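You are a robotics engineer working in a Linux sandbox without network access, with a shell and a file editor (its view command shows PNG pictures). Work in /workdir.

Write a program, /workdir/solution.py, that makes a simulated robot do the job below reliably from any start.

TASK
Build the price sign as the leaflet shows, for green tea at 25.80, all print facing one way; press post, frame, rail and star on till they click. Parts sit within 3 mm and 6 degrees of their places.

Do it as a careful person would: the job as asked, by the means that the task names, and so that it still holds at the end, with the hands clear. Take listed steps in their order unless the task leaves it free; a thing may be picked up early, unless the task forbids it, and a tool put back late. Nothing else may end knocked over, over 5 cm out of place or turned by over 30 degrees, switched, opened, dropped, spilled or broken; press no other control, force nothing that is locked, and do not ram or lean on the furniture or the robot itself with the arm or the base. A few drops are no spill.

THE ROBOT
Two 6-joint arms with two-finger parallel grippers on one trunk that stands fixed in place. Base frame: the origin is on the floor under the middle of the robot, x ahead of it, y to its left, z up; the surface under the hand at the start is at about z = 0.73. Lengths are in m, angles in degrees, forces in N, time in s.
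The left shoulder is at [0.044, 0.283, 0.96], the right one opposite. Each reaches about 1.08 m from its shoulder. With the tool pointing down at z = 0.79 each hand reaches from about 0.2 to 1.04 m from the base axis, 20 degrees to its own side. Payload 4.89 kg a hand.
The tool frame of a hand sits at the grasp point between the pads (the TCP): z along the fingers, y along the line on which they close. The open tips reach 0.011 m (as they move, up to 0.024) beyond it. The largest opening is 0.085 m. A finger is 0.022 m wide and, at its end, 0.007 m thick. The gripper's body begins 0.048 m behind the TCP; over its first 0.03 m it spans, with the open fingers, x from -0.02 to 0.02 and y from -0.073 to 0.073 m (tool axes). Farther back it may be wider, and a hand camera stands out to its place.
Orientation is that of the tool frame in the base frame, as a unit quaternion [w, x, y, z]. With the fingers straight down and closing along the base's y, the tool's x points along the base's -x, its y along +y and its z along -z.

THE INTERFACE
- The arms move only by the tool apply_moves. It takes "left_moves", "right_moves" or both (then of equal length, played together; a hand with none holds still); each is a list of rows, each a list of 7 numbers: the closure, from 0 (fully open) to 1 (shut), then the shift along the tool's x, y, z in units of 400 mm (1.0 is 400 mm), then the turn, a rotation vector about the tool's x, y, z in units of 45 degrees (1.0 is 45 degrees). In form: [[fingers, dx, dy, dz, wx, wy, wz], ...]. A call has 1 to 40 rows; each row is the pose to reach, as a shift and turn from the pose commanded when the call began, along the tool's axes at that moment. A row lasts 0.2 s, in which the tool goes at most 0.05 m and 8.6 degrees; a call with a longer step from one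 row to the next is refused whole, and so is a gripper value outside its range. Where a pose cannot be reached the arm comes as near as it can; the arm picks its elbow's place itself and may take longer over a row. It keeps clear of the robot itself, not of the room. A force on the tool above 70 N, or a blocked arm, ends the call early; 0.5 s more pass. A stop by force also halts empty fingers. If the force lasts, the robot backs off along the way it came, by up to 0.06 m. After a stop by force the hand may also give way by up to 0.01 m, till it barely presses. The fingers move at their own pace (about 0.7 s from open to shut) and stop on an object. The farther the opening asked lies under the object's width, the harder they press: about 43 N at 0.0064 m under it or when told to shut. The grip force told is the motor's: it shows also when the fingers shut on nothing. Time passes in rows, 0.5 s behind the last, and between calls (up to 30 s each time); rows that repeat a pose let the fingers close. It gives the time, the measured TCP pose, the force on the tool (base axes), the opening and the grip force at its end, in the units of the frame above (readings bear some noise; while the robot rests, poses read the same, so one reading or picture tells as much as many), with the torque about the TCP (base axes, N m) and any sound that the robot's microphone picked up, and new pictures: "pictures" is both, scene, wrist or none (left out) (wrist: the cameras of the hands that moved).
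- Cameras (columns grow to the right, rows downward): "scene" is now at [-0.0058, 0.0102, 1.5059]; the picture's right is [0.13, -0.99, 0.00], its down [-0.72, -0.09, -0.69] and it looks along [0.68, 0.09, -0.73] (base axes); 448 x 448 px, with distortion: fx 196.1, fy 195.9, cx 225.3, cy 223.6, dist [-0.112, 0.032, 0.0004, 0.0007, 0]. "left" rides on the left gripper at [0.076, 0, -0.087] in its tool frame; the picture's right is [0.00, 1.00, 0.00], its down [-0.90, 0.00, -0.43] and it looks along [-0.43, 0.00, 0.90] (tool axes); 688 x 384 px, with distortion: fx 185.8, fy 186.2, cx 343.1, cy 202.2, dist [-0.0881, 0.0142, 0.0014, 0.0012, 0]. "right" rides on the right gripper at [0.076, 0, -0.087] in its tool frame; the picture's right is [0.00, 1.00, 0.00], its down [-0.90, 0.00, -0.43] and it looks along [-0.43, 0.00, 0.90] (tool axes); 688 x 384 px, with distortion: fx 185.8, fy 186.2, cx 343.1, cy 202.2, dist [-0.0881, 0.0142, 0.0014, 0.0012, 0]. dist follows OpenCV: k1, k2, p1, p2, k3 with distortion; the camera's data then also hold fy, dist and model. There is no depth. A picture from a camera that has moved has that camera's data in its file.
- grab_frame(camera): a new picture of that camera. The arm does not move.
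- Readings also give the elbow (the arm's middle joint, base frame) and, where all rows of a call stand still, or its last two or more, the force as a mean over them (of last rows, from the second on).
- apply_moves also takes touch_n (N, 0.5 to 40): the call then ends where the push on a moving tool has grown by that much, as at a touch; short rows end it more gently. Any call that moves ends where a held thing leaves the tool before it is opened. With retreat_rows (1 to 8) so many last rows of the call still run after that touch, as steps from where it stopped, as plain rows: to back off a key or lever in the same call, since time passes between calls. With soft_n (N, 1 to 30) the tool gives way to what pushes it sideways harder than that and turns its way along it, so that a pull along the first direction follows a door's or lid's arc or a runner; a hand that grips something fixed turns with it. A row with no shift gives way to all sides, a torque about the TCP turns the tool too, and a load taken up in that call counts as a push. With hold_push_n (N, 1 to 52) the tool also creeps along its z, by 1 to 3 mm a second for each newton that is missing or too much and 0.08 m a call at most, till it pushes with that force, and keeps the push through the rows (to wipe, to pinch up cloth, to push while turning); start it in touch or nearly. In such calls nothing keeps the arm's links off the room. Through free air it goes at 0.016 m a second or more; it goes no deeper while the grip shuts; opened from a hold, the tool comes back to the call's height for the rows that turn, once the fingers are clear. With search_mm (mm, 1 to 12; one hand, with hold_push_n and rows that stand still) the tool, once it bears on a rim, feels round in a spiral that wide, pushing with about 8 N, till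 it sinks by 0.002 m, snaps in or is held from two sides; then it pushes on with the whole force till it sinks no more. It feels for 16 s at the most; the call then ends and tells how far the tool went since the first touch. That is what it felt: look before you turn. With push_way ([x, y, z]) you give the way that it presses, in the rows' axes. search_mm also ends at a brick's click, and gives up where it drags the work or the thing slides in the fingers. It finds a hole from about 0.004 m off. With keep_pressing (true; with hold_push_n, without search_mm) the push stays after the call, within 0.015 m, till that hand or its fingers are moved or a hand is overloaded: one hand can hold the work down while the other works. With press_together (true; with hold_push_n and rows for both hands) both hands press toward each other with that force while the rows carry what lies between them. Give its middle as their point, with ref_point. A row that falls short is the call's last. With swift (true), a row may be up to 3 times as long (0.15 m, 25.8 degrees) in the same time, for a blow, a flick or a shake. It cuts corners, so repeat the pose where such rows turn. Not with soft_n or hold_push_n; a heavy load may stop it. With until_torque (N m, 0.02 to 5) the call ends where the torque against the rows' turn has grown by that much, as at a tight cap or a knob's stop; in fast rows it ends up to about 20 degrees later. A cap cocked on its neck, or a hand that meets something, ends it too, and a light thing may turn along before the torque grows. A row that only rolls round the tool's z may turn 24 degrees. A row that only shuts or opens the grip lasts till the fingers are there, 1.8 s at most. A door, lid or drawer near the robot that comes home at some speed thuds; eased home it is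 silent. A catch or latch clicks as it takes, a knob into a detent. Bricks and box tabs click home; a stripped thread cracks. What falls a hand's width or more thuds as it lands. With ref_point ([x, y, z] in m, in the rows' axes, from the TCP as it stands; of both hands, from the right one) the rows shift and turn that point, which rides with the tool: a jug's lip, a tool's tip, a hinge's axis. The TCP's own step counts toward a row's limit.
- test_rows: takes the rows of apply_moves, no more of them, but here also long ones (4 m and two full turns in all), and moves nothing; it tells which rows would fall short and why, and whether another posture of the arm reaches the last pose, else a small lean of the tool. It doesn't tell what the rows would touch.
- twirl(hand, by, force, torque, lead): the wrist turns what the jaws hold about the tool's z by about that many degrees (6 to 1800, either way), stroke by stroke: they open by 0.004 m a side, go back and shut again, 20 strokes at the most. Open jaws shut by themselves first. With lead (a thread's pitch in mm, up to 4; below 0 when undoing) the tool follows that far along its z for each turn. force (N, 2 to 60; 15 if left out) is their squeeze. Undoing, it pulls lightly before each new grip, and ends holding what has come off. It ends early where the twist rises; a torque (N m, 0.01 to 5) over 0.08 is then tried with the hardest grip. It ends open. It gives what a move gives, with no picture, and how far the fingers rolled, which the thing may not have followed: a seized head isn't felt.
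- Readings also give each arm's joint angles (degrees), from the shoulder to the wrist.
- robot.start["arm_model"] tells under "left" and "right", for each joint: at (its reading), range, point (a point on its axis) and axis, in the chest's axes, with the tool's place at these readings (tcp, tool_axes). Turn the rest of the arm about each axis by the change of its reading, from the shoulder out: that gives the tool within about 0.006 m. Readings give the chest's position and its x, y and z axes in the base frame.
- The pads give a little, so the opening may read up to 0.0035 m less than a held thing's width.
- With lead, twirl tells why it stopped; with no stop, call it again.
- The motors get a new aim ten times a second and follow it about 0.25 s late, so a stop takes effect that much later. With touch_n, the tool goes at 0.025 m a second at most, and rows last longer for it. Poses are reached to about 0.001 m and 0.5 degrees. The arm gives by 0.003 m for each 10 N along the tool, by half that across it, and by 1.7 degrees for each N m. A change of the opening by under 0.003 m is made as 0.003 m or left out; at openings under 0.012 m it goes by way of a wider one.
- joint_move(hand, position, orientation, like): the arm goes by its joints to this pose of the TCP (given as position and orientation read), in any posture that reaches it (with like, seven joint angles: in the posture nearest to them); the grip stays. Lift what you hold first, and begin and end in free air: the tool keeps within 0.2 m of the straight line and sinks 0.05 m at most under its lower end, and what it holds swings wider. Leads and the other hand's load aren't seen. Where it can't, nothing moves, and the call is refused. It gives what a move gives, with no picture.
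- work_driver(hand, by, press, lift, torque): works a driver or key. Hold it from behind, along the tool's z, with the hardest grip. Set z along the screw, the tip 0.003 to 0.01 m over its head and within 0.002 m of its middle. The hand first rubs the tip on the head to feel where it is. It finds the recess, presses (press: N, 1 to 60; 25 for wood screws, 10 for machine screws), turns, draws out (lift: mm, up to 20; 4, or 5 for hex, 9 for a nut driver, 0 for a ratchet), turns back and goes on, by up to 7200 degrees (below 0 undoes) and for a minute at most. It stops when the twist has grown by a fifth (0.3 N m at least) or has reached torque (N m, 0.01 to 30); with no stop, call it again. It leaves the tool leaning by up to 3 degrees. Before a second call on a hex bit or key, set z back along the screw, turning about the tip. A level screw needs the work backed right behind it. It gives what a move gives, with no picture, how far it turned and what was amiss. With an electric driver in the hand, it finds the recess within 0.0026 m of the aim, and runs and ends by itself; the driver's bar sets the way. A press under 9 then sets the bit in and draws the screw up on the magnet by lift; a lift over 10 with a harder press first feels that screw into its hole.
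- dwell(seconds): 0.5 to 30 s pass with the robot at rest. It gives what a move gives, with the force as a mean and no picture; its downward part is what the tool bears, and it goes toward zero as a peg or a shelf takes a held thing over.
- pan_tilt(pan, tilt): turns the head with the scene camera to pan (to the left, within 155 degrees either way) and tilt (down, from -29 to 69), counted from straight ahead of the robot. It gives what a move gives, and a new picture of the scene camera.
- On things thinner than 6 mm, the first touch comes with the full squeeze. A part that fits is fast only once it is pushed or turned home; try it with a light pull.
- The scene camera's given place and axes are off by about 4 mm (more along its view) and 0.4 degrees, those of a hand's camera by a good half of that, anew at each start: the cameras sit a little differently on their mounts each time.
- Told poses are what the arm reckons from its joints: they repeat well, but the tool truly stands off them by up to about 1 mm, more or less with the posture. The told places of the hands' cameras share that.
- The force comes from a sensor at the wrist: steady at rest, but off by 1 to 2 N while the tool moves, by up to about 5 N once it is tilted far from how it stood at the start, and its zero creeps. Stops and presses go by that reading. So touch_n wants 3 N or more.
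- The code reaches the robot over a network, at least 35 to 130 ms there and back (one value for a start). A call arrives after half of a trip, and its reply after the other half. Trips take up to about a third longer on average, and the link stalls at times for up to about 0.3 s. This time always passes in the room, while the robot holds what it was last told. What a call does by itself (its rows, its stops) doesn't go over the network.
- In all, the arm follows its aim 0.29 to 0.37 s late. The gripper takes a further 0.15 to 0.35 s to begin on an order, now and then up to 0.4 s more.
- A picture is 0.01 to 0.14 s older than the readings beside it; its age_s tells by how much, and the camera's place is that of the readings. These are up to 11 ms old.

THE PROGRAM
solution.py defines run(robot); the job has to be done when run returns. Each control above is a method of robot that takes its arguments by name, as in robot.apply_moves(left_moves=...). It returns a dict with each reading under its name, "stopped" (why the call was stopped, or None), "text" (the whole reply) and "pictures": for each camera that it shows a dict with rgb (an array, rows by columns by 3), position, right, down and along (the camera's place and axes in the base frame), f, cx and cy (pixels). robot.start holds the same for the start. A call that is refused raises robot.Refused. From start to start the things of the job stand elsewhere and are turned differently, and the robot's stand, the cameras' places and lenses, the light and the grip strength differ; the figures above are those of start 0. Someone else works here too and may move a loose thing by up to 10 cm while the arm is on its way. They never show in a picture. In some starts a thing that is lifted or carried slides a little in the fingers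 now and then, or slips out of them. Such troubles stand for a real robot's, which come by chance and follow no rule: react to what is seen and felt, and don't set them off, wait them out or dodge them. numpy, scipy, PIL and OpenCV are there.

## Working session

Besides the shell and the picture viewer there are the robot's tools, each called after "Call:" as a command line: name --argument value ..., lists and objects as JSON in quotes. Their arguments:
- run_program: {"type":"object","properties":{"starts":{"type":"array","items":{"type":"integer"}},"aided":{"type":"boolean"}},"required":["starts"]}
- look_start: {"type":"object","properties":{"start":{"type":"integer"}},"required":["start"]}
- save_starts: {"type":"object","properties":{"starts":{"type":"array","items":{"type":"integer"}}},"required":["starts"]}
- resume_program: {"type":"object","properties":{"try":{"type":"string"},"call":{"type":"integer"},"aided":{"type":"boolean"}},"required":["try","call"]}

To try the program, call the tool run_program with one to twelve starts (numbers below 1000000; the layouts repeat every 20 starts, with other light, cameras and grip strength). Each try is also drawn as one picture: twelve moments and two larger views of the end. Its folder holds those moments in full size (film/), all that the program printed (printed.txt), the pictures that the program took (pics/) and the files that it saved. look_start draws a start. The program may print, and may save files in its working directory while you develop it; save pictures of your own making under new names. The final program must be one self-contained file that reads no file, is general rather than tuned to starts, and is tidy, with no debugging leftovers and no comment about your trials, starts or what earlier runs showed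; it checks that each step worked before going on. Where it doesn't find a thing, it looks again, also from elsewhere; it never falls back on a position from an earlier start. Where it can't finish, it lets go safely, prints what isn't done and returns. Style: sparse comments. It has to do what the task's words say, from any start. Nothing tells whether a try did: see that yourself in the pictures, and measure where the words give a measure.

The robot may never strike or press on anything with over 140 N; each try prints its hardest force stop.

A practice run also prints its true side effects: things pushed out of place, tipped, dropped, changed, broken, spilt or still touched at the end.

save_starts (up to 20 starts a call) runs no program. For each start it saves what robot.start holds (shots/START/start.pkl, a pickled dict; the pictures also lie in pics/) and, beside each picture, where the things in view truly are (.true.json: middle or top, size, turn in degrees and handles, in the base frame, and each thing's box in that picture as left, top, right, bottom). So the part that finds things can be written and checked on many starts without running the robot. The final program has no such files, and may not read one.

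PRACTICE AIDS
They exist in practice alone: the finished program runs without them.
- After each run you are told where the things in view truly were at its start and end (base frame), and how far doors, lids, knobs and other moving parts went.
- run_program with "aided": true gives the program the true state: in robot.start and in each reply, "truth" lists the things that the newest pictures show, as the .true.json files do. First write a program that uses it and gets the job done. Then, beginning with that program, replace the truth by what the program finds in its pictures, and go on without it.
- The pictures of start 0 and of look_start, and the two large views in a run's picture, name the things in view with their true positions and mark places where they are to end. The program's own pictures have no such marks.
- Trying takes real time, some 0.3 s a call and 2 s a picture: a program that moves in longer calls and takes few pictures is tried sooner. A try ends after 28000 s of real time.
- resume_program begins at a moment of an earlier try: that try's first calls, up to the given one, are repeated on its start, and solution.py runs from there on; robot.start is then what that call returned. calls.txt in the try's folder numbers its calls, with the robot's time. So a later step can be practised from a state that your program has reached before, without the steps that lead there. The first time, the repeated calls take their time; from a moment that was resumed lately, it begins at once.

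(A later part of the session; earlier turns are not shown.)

```bash
cd /workdir && cat src/c_vision.py src/d_arm.py
```

```text
# ---------------------------------------------------------------- pictures

ENDLESS = 9.0


def ramp(x, low, high):
    return np.clip((x - low) / (high - low), 0, 1)


def likeness(rgb, colour):
    """How much each pixel looks like the named colour, from 0 to 1."""
    r, g, b = (rgb[..., k] + 3.0 for k in range(3))
    if colour == "red":
        return ramp(g / r, 0.68, 0.5) * ramp((g - b) / r, 0.22, 0.14)
    if colour == "orange":
        return ramp(g / r, 0.74, 0.64) * ramp((g - b) / r, 0.12, 0.2)
    if colour == "pink":
        return ramp(g / r, 0.48, 0.58) * ramp(g / r, 0.86, 0.78) * ramp((g - b) / r, 0.17, 0.11)
    if colour == "yellow":
        return ramp(g / r, 0.66, 0.76) * ramp(g / r, 1.3, 1.15) * ramp(b / g, 0.66, 0.56)
    if colour == "wood":
        return ramp(g / r, 0.68, 0.75) * ramp(g / r, 1.0, 0.93) * ramp(b / g, 0.5, 0.6) * ramp(b / g, 0.88, 0.81)
    if colour == "green":
        return ramp(g / r, 1.36, 1.55)
    if colour == "table":
        return ramp(g / r, 1.06, 1.13) * ramp(g / r, 1.65, 1.5) * ramp(g / b, 1.05, 1.13)
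    if colour == "metal":
        return ramp(g / r, 0.84, 0.91) * ramp(g / r, 1.22, 1.11) * ramp(b / g, 0.62, 0.72)
    if colour == "mirror":
        return ramp(g / r, 0.8, 0.9)
    if colour == "pale":
        return ramp(g / r, 0.72, 0.84) * ramp(g / r, 1.2, 1.1) * ramp(b / g, 0.62, 0.73) * ramp(g, 25, 45)
    grey = ramp(g / r, 0.8, 0.88) * ramp(g / r, 1.17, 1.09) * ramp(b / g, 0.78, 0.86)
    if colour == "black":
        return np.maximum(grey * ramp(g, 180, 135), ramp(np.maximum(r, g), 45, 32))
    return grey * ramp(g, *{"white": (35, 60), "paper": (70, 120), "bright": (135, 175)}[colour])


def table_tint(rgb):
    """Gains that give the table top its usual colour and brightness, if enough of it shows."""
    small = cv2.resize(rgb.astype(np.float32), None, fx=0.125, fy=0.125, interpolation=cv2.INTER_AREA)
    top = small[likeness(small, "table") > 0.5]
    if len(top) < 0.06 * small[..., 0].size:
        return None
    return np.array([76.0, 95.0, 75.0]) / np.median(top, axis=0)


class View:
    """A picture with its camera's pose, and the boxes of the hands that hide parts of it."""

    def __init__(self, picture, T, hand=None, tool=None, hidden=None, gains=1.0):
        self.rgb = cv2.GaussianBlur((picture["rgb"] * gains).astype(np.float32), (0, 0), 0.6)
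        self.f = np.array([picture["f"], picture["fy"]])
        self.centre = np.array([picture["cx"], picture["cy"]])
        self.dist = np.array(picture["dist"], float)
        self.T, self.hand, self.tool, self.hidden = T, hand, tool, hidden or Boxes()
        self.size = np.array(self.rgb.shape[1::-1])

    def pixels(self, points):
        """Pixels of points given in the camera's frame."""
        z = np.maximum(points[..., 2], 0.005)
        x, y = points[..., 0] / z, points[..., 1] / z
        k1, k2, p1, p2, k3 = self.dist.tolist()
        rr = np.minimum(x * x + y * y, 100)
        d = 1 + rr * (k1 + rr * (k2 + rr * k3))
        return np.stack([x * d + 2 * p1 * x * y + p2 * (rr + 2 * x * x),
                         y * d + p1 * (rr + 2 * y * y) + 2 * p2 * x * y], -1) * self.f + self.centre

    def project(self, points):
        return self.pixels(apply(inv(self.T), points))

    def within(self, uv, margin=2):
        return np.all((uv > margin) & (uv < self.size - 1 - margin), axis=-1)

    def cover(self, boxes, blind):
        """For each pixel the height of the tallest box that it shows; the hands and the blind boxes count as endless."""
        heights = np.zeros(self.rgb.shape[:2], np.float32)
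        blind = Boxes.join([self.hidden, blind])
        tops = np.r_[boxes.c[:, 2] + (np.abs(boxes.R[:, 2]) * boxes.h).sum(1), np.full(len(blind.c), ENDLESS)]
        boxes = Boxes.join([boxes, blind]).at(inv(self.T))
        for k in np.argsort(tops):
            box = boxes.pick([k])
            points = box.skin(max(0.03, box.h.max() / 3))
            points = points[points[:, 2] > 0.3 * np.linalg.norm(points[:, :2], axis=1)]
            if len(points) > 2 and box.distance(np.zeros((1, 3)))[0] > 0.005:
                cv2.fillConvexPoly(heights, cv2.convexHull(self.pixels(points).round().astype(np.int32)), float(tops[k]))
        return heights


def sample(image, uv):
    flat = np.clip(uv.reshape(-1, 2), -10, 5000).astype(np.float32)
    n = len(flat)
    flat = np.concatenate([flat, np.zeros((-n % 256 or 256, 2), np.float32)]).reshape(-1, 256, 2)
    out = cv2.remap(image, flat, None, cv2.INTER_LINEAR, borderMode=cv2.BORDER_REPLICATE)
    return out.reshape(-1, *image.shape[2:])[:n].reshape(*uv.shape[:-1], *image.shape[2:])


class Edges:
    """A shape's edge points that one view shows, each with the picture's edges found across it."""

    def __init__(self, view, shape, C, others, reach):
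        eye = inv(C)[:3, 3]
        towards = unit(eye - shape.p)
        f1, f2 = (shape.n1 * towards).sum(1), (shape.n2 * towards).sum(1)
        uv = view.pixels(apply(C, shape.p))
        i = np.flatnonzero((np.maximum(f1, f2) > 0.02) & view.within(uv, 4))
        proud = shape.p[i] + 0.0003 * (shape.n1[i] + shape.n2[i])
        blockers = Boxes.join([shape.boxes, Boxes.join([others, view.hidden]).at(inv(C) @ inv(view.T))])
        seen = blockers.hits(eye, proud) > 1
        i, proud = i[seen], proud[seen]
        along = view.pixels(apply(C, shape.p[i] + 0.001 * shape.t[i])) - uv[i]
        scale = np.linalg.norm(along, axis=1)
        along = unit(along)
        n = along[:, ::-1] * [1, -1]
        n *= np.where(((view.pixels(apply(C, proud)) - uv[i]) * n).sum(1) < 0, -1, 1)[:, None]
        self.index, self.p, self.uv, self.n, self.view = i, shape.p[i], uv[i], n, view
        self.crosswise = np.abs(shape.t[i, np.ptp(shape.p, axis=0).argmax()]) < 0.7
        depth = np.linalg.norm(eye - self.p, axis=1)
        beyond = self.p + unit(np.cross(shape.t[i], towards[i])) * (depth * 2 / view.f[0])[:, None] * np.sign(
            (np.cross(shape.t[i], towards[i]) * (shape.n1[i] + shape.n2[i])).sum(1))[:, None]
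        self.outline = (np.minimum(f1, f2)[i] < 0.02) & np.isinf(shape.boxes.hits(eye, beyond))
        self.weight = np.where(self.outline, 1.0, 0.5) * np.clip(scale / 0.35, 0.1, 1)
        self.trust = np.minimum(depth / 0.17, 1) ** 2
        if len(i):
            self._search(shape.tint[i], along, reach)

    def _search(self, tint, along, reach):
        steps = np.arange(-reach - 2.5, reach + 2.6, 0.5)
        line = self.uv[:, None] + steps[None, :, None] * self.n[:, None]
        rgb = sum(sample(self.view.rgb, line + k * along[:, None]) for k in (-1, 0, 1)) / 3
        like = np.zeros(line.shape[:2])
        for colour in set(tint):
            like[tint == colour] = likeness(rgb[tint == colour], {"metal": "mirror", "white": "pale"}.get(colour, colour))
        slope = np.linalg.norm(rgb[:, 5:-3] - rgb[:, 3:-5], axis=2)
        inner, outer = like[:, 1:-9], like[:, 9:-1]
        a, b, c = slope[:, :-2], slope[:, 1:-1], slope[:, 2:]
        self.offset = steps[5:-5] + 0.25 * np.clip((a - c) / np.minimum(a - 2 * b + c, -1e-6), -1, 1)
        unlike = 1 - np.select([tint == "metal", tint == "white"], [0.15, 0.3], 0.7)[:, None] * outer
        fits = np.where(self.outline[:, None], inner * unlike, 0.5 * (inner + outer))
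        self.strength = ((b >= a) & (b > c)) * ramp(b, 3, 16) * fits

    def residuals(self, C):
        return ((self.view.pixels(apply(C, self.p)) - self.uv) * self.n).sum(1)

    def match(self, now, sigma):
        """For each point the likeliest edge's offset and its weight."""
        w = self.strength * np.exp(-0.5 * ((self.offset - now[:, None]) / sigma) ** 2)
        k = w.argmax(1)
        rows = np.arange(len(k))
        return self.offset[rows, k], w[rows, k]

    def quality(self, C, ends):
        """The share of the outline that the picture bears out, if asked with its ends counted apart.
        It is nan if little of the outline shows."""
        base = self.outline * self.weight
        if base.sum() < 4:
            return np.nan
        w = self.match(self.residuals(C), 0.9)[1]
        whole = (base * w).sum() / base.sum()
        base = base * self.crosswise * ends
        return min(whole, 1.3 * ((base * w).sum() + 2 * whole) / (base.sum() + 2))


def adjust(items, spread, others=None, reach=8.0, start=None, ends=True):
    """Fits parameters with this prior spread. Items: (view, shape, parameters -> shape's pose in the camera).
    Gives the parameters and each item's quality."""
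    spread = np.array(spread, float)
    x = np.zeros(len(spread)) if start is None else start
    for sigmas in (np.geomspace(reach / 1.5, 1.5, 6), (1.5, 1.2, 1.0, 0.8, 0.7, 0.7)):
        sets = []
        for view, shape, f in items:
            rest = [s.boxes.at(v.T @ g(x)) for v, s, g in items if v is view and s is not shape]
            sets.append((Edges(view, shape, f(x), Boxes.join(rest + [others or Boxes()]), np.ceil(2 * sigmas[0])), f))
        shown = [(e, f) for e, f in sets if len(e.p)]
        if not shown:
            break
        J = np.concatenate([np.stack([(e.residuals(f(x + d)) - e.residuals(f(x))) / 1e-5
                                      for d in 1e-5 * np.eye(len(x))], 1) for e, f in shown])
        base = np.concatenate([e.trust * e.weight / max(e.weight.sum() / 40, 1) for e, _ in shown])
        for sigma in sigmas:
            now = [e.residuals(f(x)) for e, f in shown]
            goal, w = (np.concatenate(a) for a in zip(*(e.match(r, sigma) for (e, _), r in zip(shown, now))))
            W = base * w / (1.5 * sigma) ** 2
            H = J.T @ (J * W[:, None]) + np.diag(spread ** -2.0)
            x = x + np.linalg.solve(H, J.T @ (W * (goal - np.concatenate(now))) - x / spread ** 2)
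    return x, np.array([e.quality(f(x), ends) for e, f in sets])


def leeway(*spread):
    """A spread in mm and degrees as one in m and radians."""
    return np.r_[np.array(spread[:3]) * MM, np.radians(spread[3:])]


def mean(qualities):
    shown = qualities[~np.isnan(qualities)]
    return shown.mean() if len(shown) else 0.0


def better_half(qualities):
    shown = np.sort(qualities[~np.isnan(qualities)])
    return mean(shown[len(shown) // 2:])


def fit(shape, T, views, spread, others=None, reach=8.0, ends=True):
    """Moves a shape from about T to where the views show it. The spread is in base axes."""
    pivot = pose(apply(T, shape.p.mean(0)))
    rest = inv(pivot) @ T
    x, quality = adjust([(v, shape, lambda x, C=inv(v.T) @ pivot: C @ twist(x) @ rest) for v in views],
                        spread, others, reach, ends=ends)
    return pivot @ twist(x) @ rest, quality


def spaced(points, n):
    """Picks n points that lie far apart."""
    chosen = [int(np.linalg.norm(points - points.mean(0), axis=1).argmin())]
    gap = np.full(len(points), np.inf)
    for _ in range(min(n, len(points)) - 1):
        gap = np.minimum(gap, np.linalg.norm(points - points[chosen[-1]], axis=1))
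        chosen.append(int(gap.argmax()))
    return points[chosen]


def probes(thing, stance):
    """Points that have each of a thing's colours, and points round it that have not: (colour, points, weight)."""
    out = []
    solid = thing.solid.at(stance)
    for colour, weight in thing.colours.items():
        own = thing.shape.boxes.pick(thing.shape.colours == colour) if len(thing.colours) > 1 else thing.solid
        own = own.at(stance)
        inside = Boxes(own.c, np.maximum(own.h - 0.004, 1e-4), own.R).skin(0.005)
        rest = thing.shape.boxes.pick(thing.shape.colours != colour).at(stance)
        if len(thing.colours) > 1 and len(rest.c):
            inside = inside[rest.distance(inside + [0, 0, 0.012]) > 0.004]
        around = own.grown(0.014).skin(0.008)
        column = around[:, None] + np.arange(-0.16, 0.16, 0.008)[:, None] * [0, 0, 1]
        free = (solid if len(thing.colours) == 1 else own).distance(column.reshape(-1, 3))
        around = around[(free.reshape(len(around), -1).min(1) > 0.011) & (around[:, 2] > 0)]
        out += [(colour, spaced(p, 30), w) for p, w in ((inside, weight), (around, -0.7 * weight)) if len(p)]
    return out


class Survey:
    """Colours in the space over a patch of the table, as several views agree on them."""

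    STEP = 0.004

    def __init__(self, views, area, table, scenery):
        self.views, self.table, self.scenery = views, table, scenery
        self.x, self.y = (np.arange(a - 0.16, b + 0.16, self.STEP) for a, b in area)
        self.maps, self.levels = {}, {}

    def masks(self, colour):
        """For each view the colour's likeness, and the height under which known things may hide it."""
        if colour not in self.maps:
            solid, blind = (Boxes.join(thing.solid.at(T) for thing, T in self.scenery if (colour in thing.looks) == alike)
                            for alike in (False, True))
            self.maps[colour] = [np.dstack([likeness(v.rgb, colour), v.cover(solid, blind.grown(0.003))]).astype(np.float32)
                                 for v in self.views]
        return self.maps[colour]

    def votes(self, colour, k):
        """For each cell of a level: how many views show the colour there, and how many see it at all."""
        z = TABLE + k * self.STEP
        points = np.stack(np.meshgrid(self.x, self.y, [z], indexing="ij"), -1)[:, :, 0]
        found = np.array([cv2.remap(m, v.project(points).astype(np.float32), None, cv2.INTER_NEAREST, borderValue=(0, ENDLESS))
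                          for v, m in zip(self.views, self.masks(colour))])
        seen = found[..., 1] < z + 0.002
        return (found[..., 0] * seen).sum(0), seen.sum(0)

    def level(self, colour, k):
        if (colour, k) not in self.levels:
            shown, seen = self.votes(colour, k)
            self.levels[colour, k] = shown / (seen + 0.3)
        return self.levels[colour, k]

    def candidates(self, thing, stances, headings, count):
        """The likeliest poses of a thing, as (score, pose)."""
        pad = int(0.16 / self.STEP)
        nx, ny = len(self.x) - 2 * pad, len(self.y) - 2 * pad
        size = np.linalg.norm(thing.skin - thing.skin.mean(0), axis=1).max()
        found = []
        for stance in stances:
            groups = probes(thing, stance)
            for yaw in np.arange(*headings, 4.0 if size > 0.08 else 10.0):
                score = np.zeros((nx, ny), np.float32)
                for colour, points, weight in groups:
                    cells = np.round(apply(turn("z", yaw), points) / self.STEP).astype(int)
                    cells = cells[np.abs(cells[:, :2]).max(1) <= pad]
                    total = np.zeros_like(score)
                    for i, j, k in cells:
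                        total += self.level(colour, k)[pad + i:pad + i + nx, pad + j:pad + j + ny]
                    score += total * (weight / max(len(cells), 1))
                extent = apply(turn("z", yaw) @ stance, thing.skin)
                on_x, on_y = ((a[pad:-pad] + e.min() > low - 0.03) & (a[pad:-pad] + e.max() < high + 0.03)
                              for a, e, (low, high) in zip((self.x, self.y), extent.T, self.table))
                score[~np.outer(on_x, on_y)] = -1
                for _ in range(2):
                    i, j = np.unravel_index(score.argmax(), score.shape)
                    place = shift(self.x[pad + i], self.y[pad + j], TABLE)
                    found.append((float(score[i, j]), place @ turn("z", yaw) @ stance))
                    score[max(i - 8, 0):i + 9, max(j - 8, 0):j + 9] = -1
        return distinct(found, count)

    def blobs(self, colour, size):
        """The points of the two likeliest lumps of a colour that no known thing accounts for."""
        agreed = np.dstack([2.6 * shown - 1.6 * seen for shown, seen in (self.votes(colour, k) for k in range(64))]) - 1.2
        cells = np.argwhere(agreed > 0)
        points = cells * self.STEP + [self.x[0], self.y[0], TABLE]
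        weight = ndimage.uniform_filter(np.maximum(agreed, 0), 5)[tuple(cells.T)] / (1 + cells[:, 2] / 20)
        for _ in range(2):
            if len(points) > 10:
                near = np.linalg.norm(points - points[weight.argmax()], axis=1) < size
                yield points[near & (weight > 0.15 * weight.max())]
                points, weight = points[~near], weight[~near]

    def silhouettes(self, colour, blob):
        """For each view: what may hide a blob, each pixel's way to its colour, and pixels all over it."""
        for v, m in zip(self.views, self.masks(colour)):
            mask = cv2.morphologyEx((m[..., 0] > 0.5).astype(np.uint8), cv2.MORPH_CLOSE, np.ones((7, 7)))
            labels = cv2.connectedComponents(mask * (m[..., 1] < ENDLESS))[1]
            uv = v.project(blob)
            met = np.bincount(labels[tuple(uv[v.within(uv)].astype(int).T[::-1])], minlength=1)
            pixels = np.argwhere(np.isin(labels, 1 + np.flatnonzero(met[1:] > 0.03 * len(blob))))[:, ::-1]
            if len(pixels) > 20:
                way = ndimage.distance_transform_edt(1 - mask, return_distances=False, return_indices=True) - np.indices(mask.shape)
                yield v, m[..., 1], np.dstack(way[::-1]), spaced(pixels, 40)

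    def tumbled(self, thing, colour, count):
        """Poses in any attitude whose silhouettes match a colour in the pictures, as (score, pose)."""
        points = spaced(thing.solid.skin(0.004), 160)
        centre, found = points.mean(0), []
        points = points - centre
        spacing = np.sort(np.linalg.norm(points - points[:, None], axis=2), axis=1)[:, 1].mean()
        for blob in self.blobs(colour, 1.5 * np.linalg.norm(points, axis=1).max()):
            shots = list(self.silhouettes(colour, blob))
            R = Rotation.random(160, random_state=0).as_matrix()
            t = np.tile(blob.mean(0), (len(R), 1))
            for k in range(36 * (len(shots) > 1)):
                P = points @ R.transpose(0, 2, 1) + t[:, None]
                pull, weight, error = (sum(a) for a in zip(*(silhouette_pull(P, spacing, *shot) for shot in shots)))
                if k == 35:
                    found += [(1 - e / len(shots) / 0.004, pose(p - r @ centre, r)) for e, p, r in zip(error, t, R)]
                keep = np.argsort(error)[:160 if k < 14 else 50]
                R, t = rigid_fit(points, (P + pull / (weight[..., None] + 0.02))[keep], weight[keep] + 0.02)
                t[:, 2] = np.maximum(t[:, 2], TABLE - (R[:, 2] @ points.T).min(1))
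        return distinct(found, count)


def silhouette_pull(P, spacing, view, cover, way, pixels):
    """For each set of model points in P: the shifts that would bring them into one view's silhouette and spread
    them over it, the weights of these shifts, and the misfit."""
    uv = view.project(P).astype(np.float32)
    column, row = np.moveaxis(np.clip(uv.round(), 0, view.size - 1).astype(int), -1, 0)
    scale = np.linalg.norm(P - view.T[:3, 3], axis=2) / view.f[0]
    miss = way[row, column] * (view.within(uv) & (cover[row, column] < P[..., 2] + 0.002))[..., None] * scale[..., None]
    size = np.linalg.norm(miss, axis=2)
    pull, weight = miss * (1 / (1 + size / 0.02))[..., None], (size > 0) / (1 + size / 0.02)
    pixels, sets = pixels.astype(np.float32), np.arange(len(P))[:, None]
    nearest = ((uv * uv).sum(2)[:, None] - 2 * pixels @ uv.transpose(0, 2, 1)).argmin(2)
    gap = (pixels - uv[sets, nearest]) * scale[sets, nearest, None]
    bare = np.maximum(np.linalg.norm(gap, axis=2) - 0.5 * spacing, 0)
    share = 3 * (bare > 0) / (1 + bare / 0.02)
    np.add.at(pull, (sets, nearest), unit(gap) * (bare * share)[..., None])
    np.add.at(weight, (sets, nearest), share)
    return pull @ view.T[:3, :2].T, weight, np.minimum(size, 0.02).mean(1) + np.minimum(bare, 0.02).mean(1)


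def rigid_fit(points, goals, weight):
    """For each set of goals the turn and shift that take the points nearest to them."""
    weight = (weight / weight.sum(1, keepdims=True))[..., None]
    a, b = (weight * points).sum(1), (weight * goals).sum(1)
    u, _, vt = np.linalg.svd((goals - b[:, None]).transpose(0, 2, 1) @ (weight * (points - a[:, None])))
    u[:, :, 2] *= np.linalg.det(u @ vt)[:, None]
    return u @ vt, b - (u @ vt @ a[..., None])[..., 0]


def distinct(found, count):
    """The best of these (score, pose) pairs whose poses differ."""
    best = []
    for score, T in sorted(found, key=lambda f: -f[0]):
        if len(best) < count and all(d > 0.02 or a > 17 for d, a in (apart(T, B) for _, B in best)):
            best.append((score, T))
    return best


# ---------------------------------------------------------------- arms and hands

OPEN, EMPTY = 0.085, 0.0015
MOUNT = mm(76, 0, -87) @ turn("y", -25.5) @ turn("z", 90)


def tip(width):
    """How far the finger tips reach beyond the TCP."""
    return min(np.sqrt(0.0571 ** 2 - (width / 2 - 0.005) ** 2) - 0.032, 0.0243)


def hand_boxes(width, camera=True):
    w, t = width / 2 / MM, tip(width) / MM
    finger = [(-11, 11, w, w + 7.5, t - 38, t), (-11, 11, w + 1, w + 12.5, t - 45, t - 6),
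              (-14, 14, w + 1, min(w + 31, 73), t - 57, t - 42), (-19, 19, w - 1, min(w + 45, 73), -48, t - 55)]
    rows = finger + [(r[0], r[1], -r[2], -r[3], r[4], r[5]) for r in finger]
    side = 66 + w / 6
    rows += [(-20, 20, -side, side, -98, -48), (-38, 38, -40, 40, -200, -98), (-58, -34, -18, 18, -126, -83)]
    if camera:
        rows += [(62, 99, -20, 20, -120, -84), (30, 66, -6, 6, -130, -105)]
    return Boxes.spans(rows)


class Arm:
    """Closed-form kinematics, elbow up. A posture: base, shoulder, elbow, wrist pitch, wrist yaw, roll (radians)."""

    def __init__(self, model, chest, side):
        p = np.array(model["point"]) + chest
        self.side, self.base = side, p[0]
        across = unit(np.array(model["axis"][1]))
        self.upper, self.fore = (np.linalg.norm(np.cross(p[b] - p[a], across)) for a, b in ((1, 3), (3, 4)))
        self.offset = abs((p[5] - p[0]) @ across)
        self.wrist = abs((p[6] - p[5]) @ model["axis"][5])
        self.hand = abs((np.array(model["tcp"]) + chest - p[5]) @ model["axis"][6])

    def _plane(self, turned):
        c, s = np.cos(turned), np.sin(turned)
        return np.array([c, -self.side * s, 0]), np.array([-s, -self.side * c, 0])

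    def solve(self, T, bend=14.0):
        """The posture for a tool pose, or None if it is out of easy reach."""
        x, z = T[:3, 0], T[:3, 2]
        w = T[:3, 3] - self.hand * z - self.base
        radius = np.hypot(w[0], w[1])
        if radius < 0.25:
            return None
        turned = np.arctan2(-self.side * w[1], w[0]) - np.arcsin(self.offset / radius)
        ahead, inward = self._plane(turned)
        yaw = np.arccos(np.clip(z @ inward, -1, 1))
        pitch = np.arctan2(z @ ahead, -z[2])
        u, h = w @ ahead - self.wrist * np.cos(pitch), w[2] - self.wrist * np.sin(pitch)
        c = (u * u + h * h - self.upper ** 2 - self.fore ** 2) / (2 * self.upper * self.fore)
        if not np.cos(np.radians(150)) < c < np.cos(np.radians(bend)):
            return None
        elbow = np.arccos(c)
        shoulder = np.arctan2(u, h) - np.arctan2(self.fore * np.sin(elbow), self.upper + self.fore * c)
        back = -np.cos(pitch) * ahead - [0, 0, np.sin(pitch)]
        roll = self.side * np.arctan2(np.cross(x, back) @ z, x @ back)
        degrees = np.degrees([turned, yaw - np.pi / 2, shoulder + elbow + pitch, roll])
        slack = 14.0 - bend
        if np.any(np.abs(degrees - [0, 0, 115, 0]) > np.array([100, 72, 100, 168]) + min(slack, 6)):
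            return None
        return np.array([turned, shoulder, elbow, pitch, yaw, roll])

    def attitude(self, q):
        ahead, inward = self._plane(q[0])
        back = -np.cos(q[3]) * ahead - [0, 0, np.sin(q[3])]
        z = np.cos(q[4]) * inward + np.sin(q[4]) * (np.sin(q[3]) * ahead - [0, 0, np.cos(q[3])])
        x = np.cos(q[5]) * back + self.side * np.sin(q[5]) * np.cross(back, z)
        return np.c_[x, np.cross(z, x), z]

    def links(self, q):
        """Balls that cover the arm up to the hand: centres and radii."""
        ahead, inward = self._plane(q[0])
        along = lambda a: np.sin(a) * ahead + [0, 0, np.cos(a)]
        elbow = self.base + self.upper * along(q[1])
        first = elbow + self.fore * along(q[1] + q[2])
        second = first + self.offset * inward
        forward, z = along(np.pi / 2 - q[3]), self.attitude(q)[:, 2]
        third = second + self.wrist * forward
        runs = [(self.base + 0.138 * inward, elbow + 0.138 * inward, 8, 0.07), (elbow, first, 9, 0.055),
                (first - 0.01 * inward, second, 4, 0.048), (second - 0.02 * forward, third, 4, 0.048),
                (third - 0.02 * z, third + 0.08 * z, 4, 0.048)]
        return (np.concatenate([np.linspace(a, b, n) for a, b, n, _ in runs]),
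                np.concatenate([np.full(n, r) for _, _, n, r in runs]))
```

```bash
cd /workdir && cat src/e_rig.py
```

```text
# ---------------------------------------------------------------- moving and looking

class Trouble(Exception):
    """A step did not work; it may be tried again."""


class Dropped(Trouble):
    """What a hand held has left it."""


class SignMoved(Trouble):
    """The sign does not stand where it stood."""


COMPASS = [turn("z", a)[:3, 0] for a in range(0, 360, 45)]


def aimed(target, distance, yaw, pitch):
    """The tool pose whose camera looks at a point: toward this heading, raised by pitch from straight down."""
    T = turn("z", yaw) @ turn("y", 25.5 - pitch) @ DOWN
    return pose(np.array(target) - apply(T @ MOUNT, (0, 0, distance)), T[:3, :3])


def raised(T, by):
    return shift(z=by) @ T


def between(A, B, step, angle):
    """Poses on the straight way from A to B, ending with B."""
    v = untwist(inv(A) @ B)
    n = int(max(np.linalg.norm(v[:3]) / step, np.degrees(np.linalg.norm(v[3:])) / angle)) + 1
    return [A @ twist(v * (k + 1) / n) for k in range(n)]


class Rig:
    """The two arms with their cameras, and what is known of the things round them."""

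    def __init__(self, robot):
        self.robot = robot
        start = robot.start
        chest = np.array(start["chest position"])
        self.arms = {h: Arm(start["arm_model"][h], chest, SIDE[h]) for h in HANDS}
        self.tool, self.width, self.force, self.heard = {}, {}, {}, []
        self.read(start)
        self.closure = {h: float(np.clip(1 - self.width[h] / OPEN, 0, 1)) for h in HANDS}
        self.mount = {h: MOUNT for h in HANDS}
        self.bias = {h: [] for h in HANDS}
        self.tints = {}
        self.held = {h: None for h in HANDS}
        self.poses, self.home, self.slots, self.built = {}, {}, {}, []
        self.stray, self.unread, self.mistaken, self.doubts = set(), set(), [], []
        self.room = Boxes([(0.6, 0, TABLE - 0.05)], [(0.5, 0.7, 0.05)])

    def read(self, reply):
        for h in HANDS:
            if h + "_position" in reply:
                w, x, y, z = reply[h + "_orientation"]
                self.tool[h] = pose(reply[h + "_position"], Rotation.from_quat([x, y, z, w]).as_matrix())
                self.width[h] = reply[h + "_width"]
                self.force[h] = np.array(reply[h + "_contact_force"])
        self.heard.append(str(reply.get("heard") or ""))
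        self.reply = reply

    # ---- what is where

    def hand_at(self, hand):
        return hand_boxes(self.width[hand]).at(self.tool[hand])

    def holder(self, name):
        return next((hand for hand, load in self.held.items() if load and load[0] == name), None)

    def carried(self, hand):
        name, grip = self.held[hand]
        return self.tool[hand] @ inv(grip)

    def standing(self, skip=(), exact=False):
        """The boxes of all things that no hand holds."""
        skip = set(skip) | {held[0] for held in self.held.values() if held}
        return Boxes.join((THINGS[n].shape.boxes if exact else THINGS[n].solid).at(T)
                          for n, T in self.poses.items() if n not in skip)

    def posture(self, hand):
        return self.arms[hand].solve(self.tool[hand], bend=0.0)

    def strain(self, hand, T):
        """How awkward a tool pose is for an arm; inf if it is out of reach."""
        q = self.arms[hand].solve(T)
        if q is None:
            return np.inf
        return -SIDE[hand] * T[1, 3] * 2 + 0.15 * abs(q[5]) + 0.4 * abs(q[4] - np.pi / 2) + max(0.7 - q[2], 0)

    def gauge(self, hand, width=None, skip=(), beside=None, loaded=True):
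        """A function that gives the clearance (m) of the hand, its load and its arm at a tool pose.
        The other hand counts only if its pose is given as beside."""
        load = loaded and self.held[hand]
        skip = tuple(skip) + ((load[0],) if load else ())
        points = hand_boxes(self.width[hand] if width is None else width).skin(0.009)
        if load:
            points = np.concatenate([points, apply(inv(load[1]), THINGS[load[0]].skin)])
        solids, balls = [self.room, self.standing(skip)], None
        if beside is not None:
            other = OTHER[hand]
            solids.append(hand_boxes(self.width[other]).at(beside))
            if self.held[other] and self.held[other][0] not in skip:
                solids.append(THINGS[self.held[other][0]].solid.at(beside @ inv(self.held[other][1])))
            q = self.arms[other].solve(beside, bend=0.0)
            balls = None if q is None else self.arms[other].links(q)
        solids = Boxes.join(solids)

        def clearance(T, bend=14.0):
            q = self.arms[hand].solve(T, bend)
            if q is None:
                return -1.0
            centres, radii = self.arms[hand].links(q)
            p = apply(T, points)
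            gap = min(solids.near(T[:3, 3], 0.27).distance(p).min(), (solids.distance(centres) - radii).min())
            if balls:
                mine, size = np.concatenate([centres, p[::7]]), np.r_[radii, np.zeros(len(p[::7]))]
                gap = min(gap, (np.linalg.norm(mine[:, None] - balls[0], axis=2) - size[:, None] - balls[1]).min() - 0.01)
            return gap

        return clearance

    # ---- moving

    def follow(self, hand, path, **options):
        """Runs the tool through these poses. Returns why it stopped, if it did."""
        while path:
            rows, base = [], inv(self.tool[hand])
            for T in path[:40]:
                v = untwist(base @ T)
                if np.linalg.norm(v[3:]) > 2.6:
                    break
                rows.append([self.closure[hand]] + (v / np.repeat([0.4, np.pi / 4], 3)).tolist())
            path = path[len(rows):]
            self.read(self.robot.apply_moves(**{hand + "_moves": rows}, **options))
            stopped = self.reply["stopped"]
            if stopped and self.held[hand] and not options:
                self.read(self.robot.dwell(seconds=1.0))
            self.check_hold()
            if stopped:
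                return stopped
        return None

    def check_hold(self):
        for hand, load in self.held.items():
            if load and self.width[hand] < EMPTY:
                self.poses[load[0]] = self.carried(hand)
                self.held[hand] = None
                raise Dropped(f"the {load[0]} has left the {hand} hand")

    def line(self, hand, T, step=0.03, **options):
        return self.follow(hand, between(self.tool[hand], T, step, 6.0), **options)

    def settle(self, hand, T):
        """Takes out what is left between the tool and T."""
        for _ in range(3):
            distance, angle = apart(self.tool[hand], T)
            if distance < 0.0003 and angle < 0.15:
                break
            self.line(hand, T)

    def fingers(self, hand, width):
        closure = float(np.clip(1 - width / OPEN, 0, 1))
        if closure != self.closure[hand]:
            self.closure[hand] = closure
            self.follow(hand, [self.tool[hand]])

    def route(self, hand, goal, margin=0.02):
        """A clear way to the goal: straight if it can be, else up, across and down."""
        arm, start = self.arms[hand], self.tool[hand]
        q0, q1 = self.posture(hand), arm.solve(goal)
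        if q1 is None:
            return None
        clearance = self.gauge(hand, beside=self.tool[OTHER[hand]])
        step = 0.03 if self.held[hand] else 0.042
        first, last = (min(clearance(T, 2.0) - 0.002, 0.008) for T in (start, goal))
        if last < 0:
            return None

        def lifted(T, z, inward):
            T = raised(T, max(z - T[2, 3], 0))
            for _ in range(30):
                if arm.solve(T) is not None and inward <= 0:
                    break
                T[:2, 3] += 0.01 * unit(np.array([0.45, 0.3 * arm.side]) - T[:2, 3])
                inward -= 0.01
            return T

        def across(A, B):
            if q0 is None:
                return between(A, B, step, 7.0)
            qa, qb = arm.solve(A, 2.0), arm.solve(B, 2.0)
            if qa is None or qb is None:
                return [B]
            swept = np.abs(qb - qa)[[0, 3, 4, 5]]
            n = int(max(np.linalg.norm(B[:3, 3] - A[:3, 3]) / step, np.degrees(np.linalg.norm(swept)) / 6.5)) + 1
            while True:
                path = [A] + [pose(A[:3, 3] + (B - A)[:3, 3] * s, arm.attitude(qa + (qb - qa) * s))
                              for s in np.arange(1, n + 1) / n]
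                if max(apart(a, b)[1] for a, b in zip(path, path[1:])) < 7.8:
                    return path[1:]
                n += 2

        def passes(path, need):
            dense = [T for a, b in zip(path, path[1:]) for T in between(a, b, 0.022, 10)]
            return all(clearance(T, 2.0) > need(T) for T in dense[::3] + dense[1::3] + dense[2::3])

        def need(T):
            away = [np.linalg.norm(T[:3, 3] - E[:3, 3]) + np.radians(apart(T, E)[1]) * 0.1 for E in (start, goal)]
            return min(margin, first + 0.15 * away[0], last + 0.15 * away[1])

        def way_out(T, least):
            """The nearest pose from which the way is clear both to T and upward."""
            steps = [np.zeros(3)] + [d * way for d in (0.05, 0.1, 0.15) for way in (-T[:3, 2], *COMPASS)]
            for E in (shift(*step) @ T for step in steps):
                rise = [U for U in between(E, raised(E, 0.2), 0.02, 10) if arm.solve(U, 2.0) is not None]
                if passes([T, E] + rise, lambda _: least):
                    return E
            return T

        def leg(A, B):
            return [] if close(A, B, 0.002, 0.5) else between(A, B, step, 7.0)

        path = across(start, goal)
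        if passes([start] + path, need):
            return path
        out, back = way_out(start, first), way_out(goal, last)
        for inward in (0.0, 0.1):
            for z in np.arange(min(out[2, 3], back[2, 3]) + 0.03, 1.25, 0.03):
                A, B = lifted(out, z, inward), lifted(back, z, inward)
                up, path, down = leg(start, out) + leg(out, A), across(A, B), leg(B, back) + leg(back, goal)
                if passes([A] + path, need) and passes([start] + up, lambda _: first) and passes([B] + down, lambda _: last):
                    return up + path + down
        return None

    def travel(self, hand, goal):
        if close(self.tool[hand], goal, 0.001, 0.5):
            return
        path = self.route(hand, goal)
        other = OTHER[hand]
        if path is None and not self.held[other]:
            self.park(other)
            path = self.route(hand, goal)
        if path is None:
            raise Trouble(f"no clear way for the {hand} hand")
        stopped = self.follow(hand, path)
        if stopped or apart(self.tool[hand], goal)[0] > 0.01:
            raise Trouble(f"the {hand} hand did not get there: {stopped}")

    def park(self, hand):
        goal = shift(0.4, 0.4 * SIDE[hand], 1.08) @ DOWN
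        if apart(self.tool[hand], goal)[0] > 0.02:
            self.follow(hand, self.route(hand, goal) or [])

    # ---- looking

    def look(self, camera):
        picture = self.robot.grab_frame(camera=camera)["pictures"][camera]
        return self.view(camera, picture)

    def view(self, camera, picture):
        u, _, vt = np.linalg.svd(np.array([picture["right"], picture["down"], picture["along"]]).T)
        T, tool = pose(picture["position"], u @ vt), None
        if camera in HANDS:
            tool = T @ inv(MOUNT)
            self.bias[camera].append(self.tool[camera][:3, 3] - tool[:3, 3])
            tool[:3, 3] += np.median(self.bias[camera], axis=0)
            T = tool @ self.mount[camera]
        tints = self.tints.setdefault(camera, [])
        tint = table_tint(picture["rgb"])
        if tint is not None:
            tints.append(tint)
        hidden = Boxes.join(self.hand_at(h) for h in HANDS)
        return View(picture, T, camera, tool, hidden, np.median(tints, axis=0) if tints else 1.0)

    def vantage(self, hand, target, distance, yaws, pitch, beside=None):
        """The clear tool pose that looks at the target from the first of these headings that has one."""
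        clearance = self.gauge(hand, OPEN, beside=beside)
        for extra in (0.0, 0.03, 0.06, 0.1):
            for yaw in yaws:
                T = aimed(target, distance + extra, yaw, pitch)
                if clearance(T) > 0.015:
                    return T
        return None
```

```bash
cd /workdir && cat src/f_bench.py
```

```text
# ---------------------------------------------------------------- finding the things

GLYPHS = {"0": "00000ff03ff83efc3c7c3c3c3c3c3c3c3c3c3c3c3c3c3c3c3c3c3c3c3c7c3e7c3ffc1ff807e00000",
          "2": "03c01ff03ff83ffc7c7c7c7c7c7c387c007c00f800f001e003c007800f001f003f003ffc3ffc3ffc",
          "3": "03c01ff83ffc3f7c3e3c003c007c01fc01f801f8007c003c3c3c3c3c3c7c3e7c1ff80ff000000000",
          "5": "1ff83ffc3ffc3e003c003e003ff03ff83efc1c7c003c003c003c3c3c3c3c3e3c3ffc1ff80ff00000",
          "6": "00000ff01ff83ef83c7c3c383c003c003fe03ff83ffc3cfc3c7c3c3c3c3c3c3c3e7c1ff81ff003c0",
          "8": "00000ff81ff83f7c3e3c3c3c3c7c1efc1ff81ff83f7c3e3c3c3c3c3c3c3c3c7c3efc1ff80ff00000",
          "9": "01801ff03ff83ef83c7c7c7c7c7c7c7c7e7c3ffc3ffc0ffc007c007c3c7c3c783ff83ff00fe00000"}
SEEN, FOUND = 0.3, 0.45


def digit_scores(view, T):
    """How well the front of a tile at T matches each digit."""
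    x, z = np.meshgrid((np.arange(48) - 23.5) * 0.75, 34.5 - (np.arange(50) - 24.5))
    rgb = sample(view.rgb, view.project(apply(T, np.stack([x, np.full_like(x, -3), z], -1) * MM))) + 3
    ink = ramp(rgb[..., 1] / rgb[..., 0], 0.85, 0.2).astype(np.float32)
    scores = []
    for code in GLYPHS.values():
        bits = np.unpackbits(np.frombuffer(bytes.fromhex(code), np.uint8)).reshape(20, 16)
        glyph = cv2.GaussianBlur(np.kron(bits, np.ones((2, 2))).astype(np.float32), (0, 0), 1.0)
        scores.append(cv2.matchTemplate(ink, glyph, cv2.TM_CCOEFF_NORMED).max())
    return np.array(scores)


def print_match(name, T, view, others):
    """Above 0 if a picture shows the print on the front of a part at T, below 0 if it shows none, else 0."""
    points, printed = FRONTS[name]
    points, eye = apply(T, points), view.T[:3, 3]
    uv = view.project(points)
    seen = view.within(uv) & (Boxes.join([others, view.hidden]).hits(eye, points) > 1)
    if unit(points.mean(0) - eye) @ T[:3, 1] < 0.35 or min(seen[printed].mean(), seen[~printed].mean()) < 0.35:
        return 0.0
    tone, printed = np.log(sample(view.rgb, uv[seen]) + 10), printed[seen]
    tone -= np.median(tone[~printed], axis=0)
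    ink = ramp(-tone.mean(1) if name == "yuan" else np.ptp(tone, axis=1), 0.22, 0.5)
    return ink[printed].mean() - 1.5 * ink[~printed].mean() - 0.12


def arrow_contrast(views, T, others):
    """How much brighter the place of the foot's arrow is than the plate opposite."""
    points = apply(T, np.array([(0, -42, 8.6), (0, 42, 8.6)]) * MM)
    total = 0.0
    for v in views:
        uv = v.project(points)
        if v.within(uv).all() and (Boxes.join([others, v.hidden]).hits(v.T[:3, 3], points) > 1).all():
            total -= np.diff(sample(v.rgb, uv).mean(1))[0]
    return total


class Bench(Rig):
    """Finds the things on the table and keeps track of them."""

    def measure_table(self):
        x, y = np.arange(0.1, 1.3, 0.005), np.arange(-0.9, 1.0, 0.005)
        points = np.stack(np.meshgrid(x, y, [TABLE], indexing="ij"), -1)[:, :, 0]
        scene = self.look("scene")
        top = likeness(sample(scene.rgb, scene.project(points)), "table") > 0.5
        top = cv2.morphologyEx(top.astype(np.uint8), cv2.MORPH_OPEN, np.ones((5, 5)))
        rows, columns = np.flatnonzero(top.sum(1) > 50), np.flatnonzero(top.sum(0) > 30)
        if not len(rows) or not len(columns):
            raise Trouble("the table is not in view")
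        self.area = np.array([x[rows[[0, -1]]], y[columns[[0, -1]]]])
        near, far, right, left = self.area.ravel() / MM
        self.room = Boxes.spans([(near - 10, far, right, left, 600, TABLE / MM), (far + 10, far + 300, -900, 900, 0, 2000),
                                 (0, far, left + 10, left + 300, 0, 2000), (near, far, right - 90, right - 400, 0, 1100)])

    def overview(self, again=0):
        """Pictures of the whole table from both hands."""
        near, middle = self.area[0, 0], self.area[1].mean()
        views = []
        for hand in HANDS:
            s = SIDE[hand]
            for x, y, z, yaw, pitch in ((0.13, 0.22, 1.06, 0, 42), (0.33, 0.3, 1.14, 0, 18), (0.4, 0.22, 1.14, -80, 15)):
                for back in np.arange(0, 0.2, 0.02):
                    eye = (near + x - back, middle + s * (y - 0.08 * again), z)
                    T = aimed(eye, 0, s * (yaw + 25 * again), pitch)
                    if self.arms[hand].solve(T) is not None:
                        views += self.glance(hand, T)
                        break
            self.park(hand)
        return views

    def reaches(self, hand, T):
        try:
            if T is not None:
                self.travel(hand, T)
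        except Dropped:
            raise
        except Trouble:
            return False
        return T is not None

    def glance(self, hand, T):
        """A list of the one picture taken from T; empty if the hand cannot get there."""
        return [self.look(hand)] if self.reaches(hand, T) else []

    def search(self, name, views, area=None, hints=(), thing=None, stances=None, skip=(), loose=False):
        """Looks for a thing in these pictures: at the hinted poses, in its stances and, if it is loose, in any
        attitude. Gives its pose, or None."""
        thing, skip = thing or THINGS[name], [name, *skip]
        scenery = [(THINGS[n], T) for n, T in self.poses.items() if n not in skip and not self.holder(n)]
        survey = Survey(views, self.area if area is None else area, self.area, scenery)
        guesses = [(0.45, T) for T in hints] + survey.candidates(thing, stances or thing.stances, thing.headings, 6)
        if loose and name not in ("foot", "post"):
            for colour in [*thing.colours] + ["bright"] * (name == "yuan"):
                guesses += survey.tumbled(thing, colour, 6)
        known, found = self.standing(skip), [(0.0, None)]
        spread = leeway(5, 5, 4, 6, 6, 6) if loose else leeway(8, 8, 3, 2, 2, 5)
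        for score, T in guesses:
            T, quality = fit(thing.shape, T, views, spread, known)
            centre = apply(T, thing.skin.mean(0))
            wrong = sum(n == name and np.linalg.norm(centre - place) < 0.015 for n, place in self.mistaken)
            found.append((0.6 * score + better_half(quality) - 0.2 * wrong, T))
        score, T = max(found, key=lambda f: f[0])
        self.scores = np.round([f[0] for f in found[1:]], 2)
        if score < FOUND:
            return None
        if name == "foot" and arrow_contrast(views, T, Boxes.join([known, thing.solid.pick([1]).at(T)])) < 0:
            T = T @ turn("z", 180)
        return T

    def survey(self):
        for hand in HANDS:
            self.park(hand)
        self.measure_table()
        names = ["leaflet", "frame", "full rack", "card rack", "rail", "foot", "card", "star", "star rack", "post",
                 "frame rest"]
        views = []
        for again in range(3):
            views += self.overview(again)
            for name in names:
                hints = [self.poses["card rack"] @ mm(0, 25, 8)] if name == "card" and "card rack" in self.poses else []
                T = None if name in self.poses else self.search(name, views, hints=hints)
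                if T is not None:
                    self.poses[name] = T
            if len(self.poses) == len(names):
                return
        missing = [name for name in names if name not in self.poses and name not in ("leaflet", "star rack", "frame rest")]
        if missing:
            raise Trouble("not found on the table: " + ", ".join(missing))

    def middle(self, name):
        return apply(self.poses[name], THINGS[name].skin.mean(0))

    def refit(self, name, views, spread=leeway(5, 5, 3, 2, 2, 4), start=None, ends=True):
        """Sharpens a thing's pose. Gives how well the pictures bear it out, or 0 if one of them does not."""
        thing, others = THINGS[name], self.standing([name], True)
        T, quality = fit(thing.shape, self.poses[name] if start is None else start, views, spread, others, 10.0, ends)
        level = thing.at_rest(T)
        if level is not None:
            level, steady = fit(thing.shape, level, views, leeway(3, 3, 0.3, 0.2, 0.2, 3), others, 6.0, ends)
            if mean(steady) > mean(quality) - 0.06:
                T, quality = level, steady
        if mean(quality) < SEEN or np.any(quality < 0.6 * SEEN):
            return 0.0
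        self.poses[name] = T
        return mean(quality)

    def calibrate(self, hand):
        """Finds how the camera sits on its hand, from pictures of the foot taken all round."""
        s, centre = SIDE[hand], self.middle("foot")
        views = []
        for yaws, pitch in (((-90, -70), 55), ((-150, -130), 30), ((0, -20), 45), ((80, 60, 40), 25)):
            views += self.glance(hand, self.vantage(hand, centre, 0.2, s * np.array(yaws), pitch))
        foot, shape = self.poses["foot"], THINGS["foot"].shape
        items = [(v, shape, lambda x, v=v: inv(v.tool @ MOUNT @ twist(x[6:])) @ foot @ twist(x[:6])) for v in views]
        x, quality = adjust(items, np.r_[leeway(5, 5, 0.05, 0.02, 0.02, 3), leeway(2, 2, 3, 0.25, 0.25, 0.25)],
                            self.standing(["foot"], True), 12.0)
        if len(views) < 3 or not np.all(quality > SEEN):
            return False
        self.mount[hand], self.poses["foot"] = MOUNT @ twist(x[6:]), foot @ twist(x[:6])
        if arrow_contrast(views, self.poses["foot"], THINGS["foot"].solid.pick([1]).at(foot)) < 0:
            self.poses["foot"] = self.poses["foot"] @ turn("z", 180)
        return True

    def read_tiles(self, again):
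        """Tells the tiles in their rack apart by their print."""
        rack = self.poses["full rack"]
        hand, yaw = self.nearest_hand("full rack"), heading(rack) + 90
        views = []
        for x in (-70, 70):
            target = apply(rack @ mm(x, 30, 80), (0, 0, 0))
            views += self.glance(hand, self.vantage(hand, target, 0.2, (yaw, yaw + 15, yaw - 15), 50 - 6 * again))
        if not views or not self.refit("full rack", views):
            return False
        rack = self.poses["full rack"]
        unread = [slot for slot in RACK_SLOTS if slot[3] is None]
        scores = np.array([np.max([digit_scores(v, rack @ mm(*slot[:3])) for v in views], axis=0) for slot in unread])
        slots, digits = linear_sum_assignment(-scores)
        if scores[slots, digits].min() < 0.6:
            return False
        self.slots = {list(GLYPHS)[d]: unread[s] for s, d in zip(slots, digits)}
        self.slots.update({slot[3]: slot for slot in RACK_SLOTS if slot[3]})
        self.place_rack(self.poses.pop("full rack"))
        return True

    def place_rack(self, T):
        self.poses["tile rack"] = T
        self.poses.update({mark: T @ mm(*slot[:3]) for mark, slot in self.slots.items()})

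    def nearest_hand(self, name):
        return "left" if self.middle(name)[1] > 0 else "right"

    def look_round(self, points, distance, count, skip=(), again=0):
        """Pictures of these points from several sides, chosen so that none of them stays hidden."""
        others, options = self.standing(skip), []
        free = [hand for hand in HANDS if not self.held[hand]]
        for hand in free:
            self.fingers(hand, OPEN)
            clearance = self.gauge(hand)
            for yaw in np.arange(0, 360, 20) + 7 * again:
                for pitch, farther in ((18, 0), (35, 0), (48, 0), (62, 0), (18, 0.09), (40, 0.09)):
                    T = aimed(points.mean(0), distance + farther, yaw, pitch)
                    if clearance(T) > 0.018:
                        cost = abs(pitch - (35, 50, 20)[again % 3]) / 250 + farther + 0.1 * self.strain(hand, T)
                        options.append((others.hits((T @ MOUNT)[:3, 3], points) > 1, cost, yaw, hand, T))
        chosen, wanted = [], np.ones(len(points))
        while options and len(chosen) < count:
            seen, _, yaw, hand, T = max(options, key=lambda o: np.average(o[0], weights=wanted) - o[1])
            chosen.append((hand, self.arms[hand].solve(T)[5], T))
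            wanted[seen] *= 0.4
            options = [o for o in options if abs(wrap(o[2] - yaw)) > 55]
        views = []
        for hand, _, T in sorted(chosen, key=lambda c: c[:2]):
            if OTHER[hand] in free:
                self.park(OTHER[hand])
            views += self.glance(hand, T)
        return views

    def look_about(self, centre, skip, again):
        """Pictures of the table round a point."""
        patch = Boxes([(*centre[:2], TABLE + 0.015)], [(0.1, 0.1, 1e-4)]).skin(0.02)
        return self.look_round(patch, 0.3, 4, skip, again)

    def read_print(self, name, views):
        """Turns a part's pose the way round in which its print shows, or else the way that is not ruled out."""
        poses, others = [self.poses[name] @ F for F in THINGS[name].flips], self.standing([name])
        scores = np.array([max((print_match(name, T, v, others) for v in views), key=abs, default=0) for T in poses])
        second, best = np.sort(scores)[-2:]
        if best > 0.12 and best > second + 0.1:
            self.unread.discard(name)
        self.poses[name] = poses[scores.argmax()]

    def find_rack(self, name, views):
        """Finds a part's rack anew, and takes along what stands in it."""
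        rack = RACKS[name]
        before = self.poses[rack]
        tiles = rack == "tile rack"
        thing, riders = (tile_rack(self.slots.values()), self.slots) if tiles else (None, [name])
        T = self.search(rack, views, before[:2, 3:] + [-0.15, 0.15], [before], thing, skip=riders)
        if T is not None:
            self.poses[rack] = T
            if tiles:
                self.place_rack(T)
            self.home[name] = T @ inv(before) @ self.home[name]

    def find_again(self, name, again):
        """Finds a thing that is not where it was: moved, alone or with its rack, or dropped."""
        last, centre, views = self.poses[name], self.middle(name), []
        self.home.setdefault(name, last)
        for sweep in range(3):
            views += self.look_about(centre, [name], again + sweep) if sweep < 2 else self.overview(again % 3)
            if RACKS.get(name) in self.poses and np.linalg.norm((self.middle(RACKS[name]) - centre)[:2]) < 0.22:
                self.find_rack(name, views)
            hints = [self.home[name], last]
            T = self.search(name, views, centre[:2, None] + [-0.18, 0.18] if sweep < 2 else None, hints,
                            loose=name != "full rack")
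            if T is not None:
                known = [T @ F for F in THINGS[name].flips for hint in hints if close(T @ F, hint, 0.012, 12)]
                self.poses[name] = known[0] if known else T
                if not known or name in self.stray:
                    self.stray.add(name)
                    self.unread |= {name} & set(FRONTS)
                    self.slots.pop(name, None)
                return
        raise Trouble(f"the {name} is lost")
```

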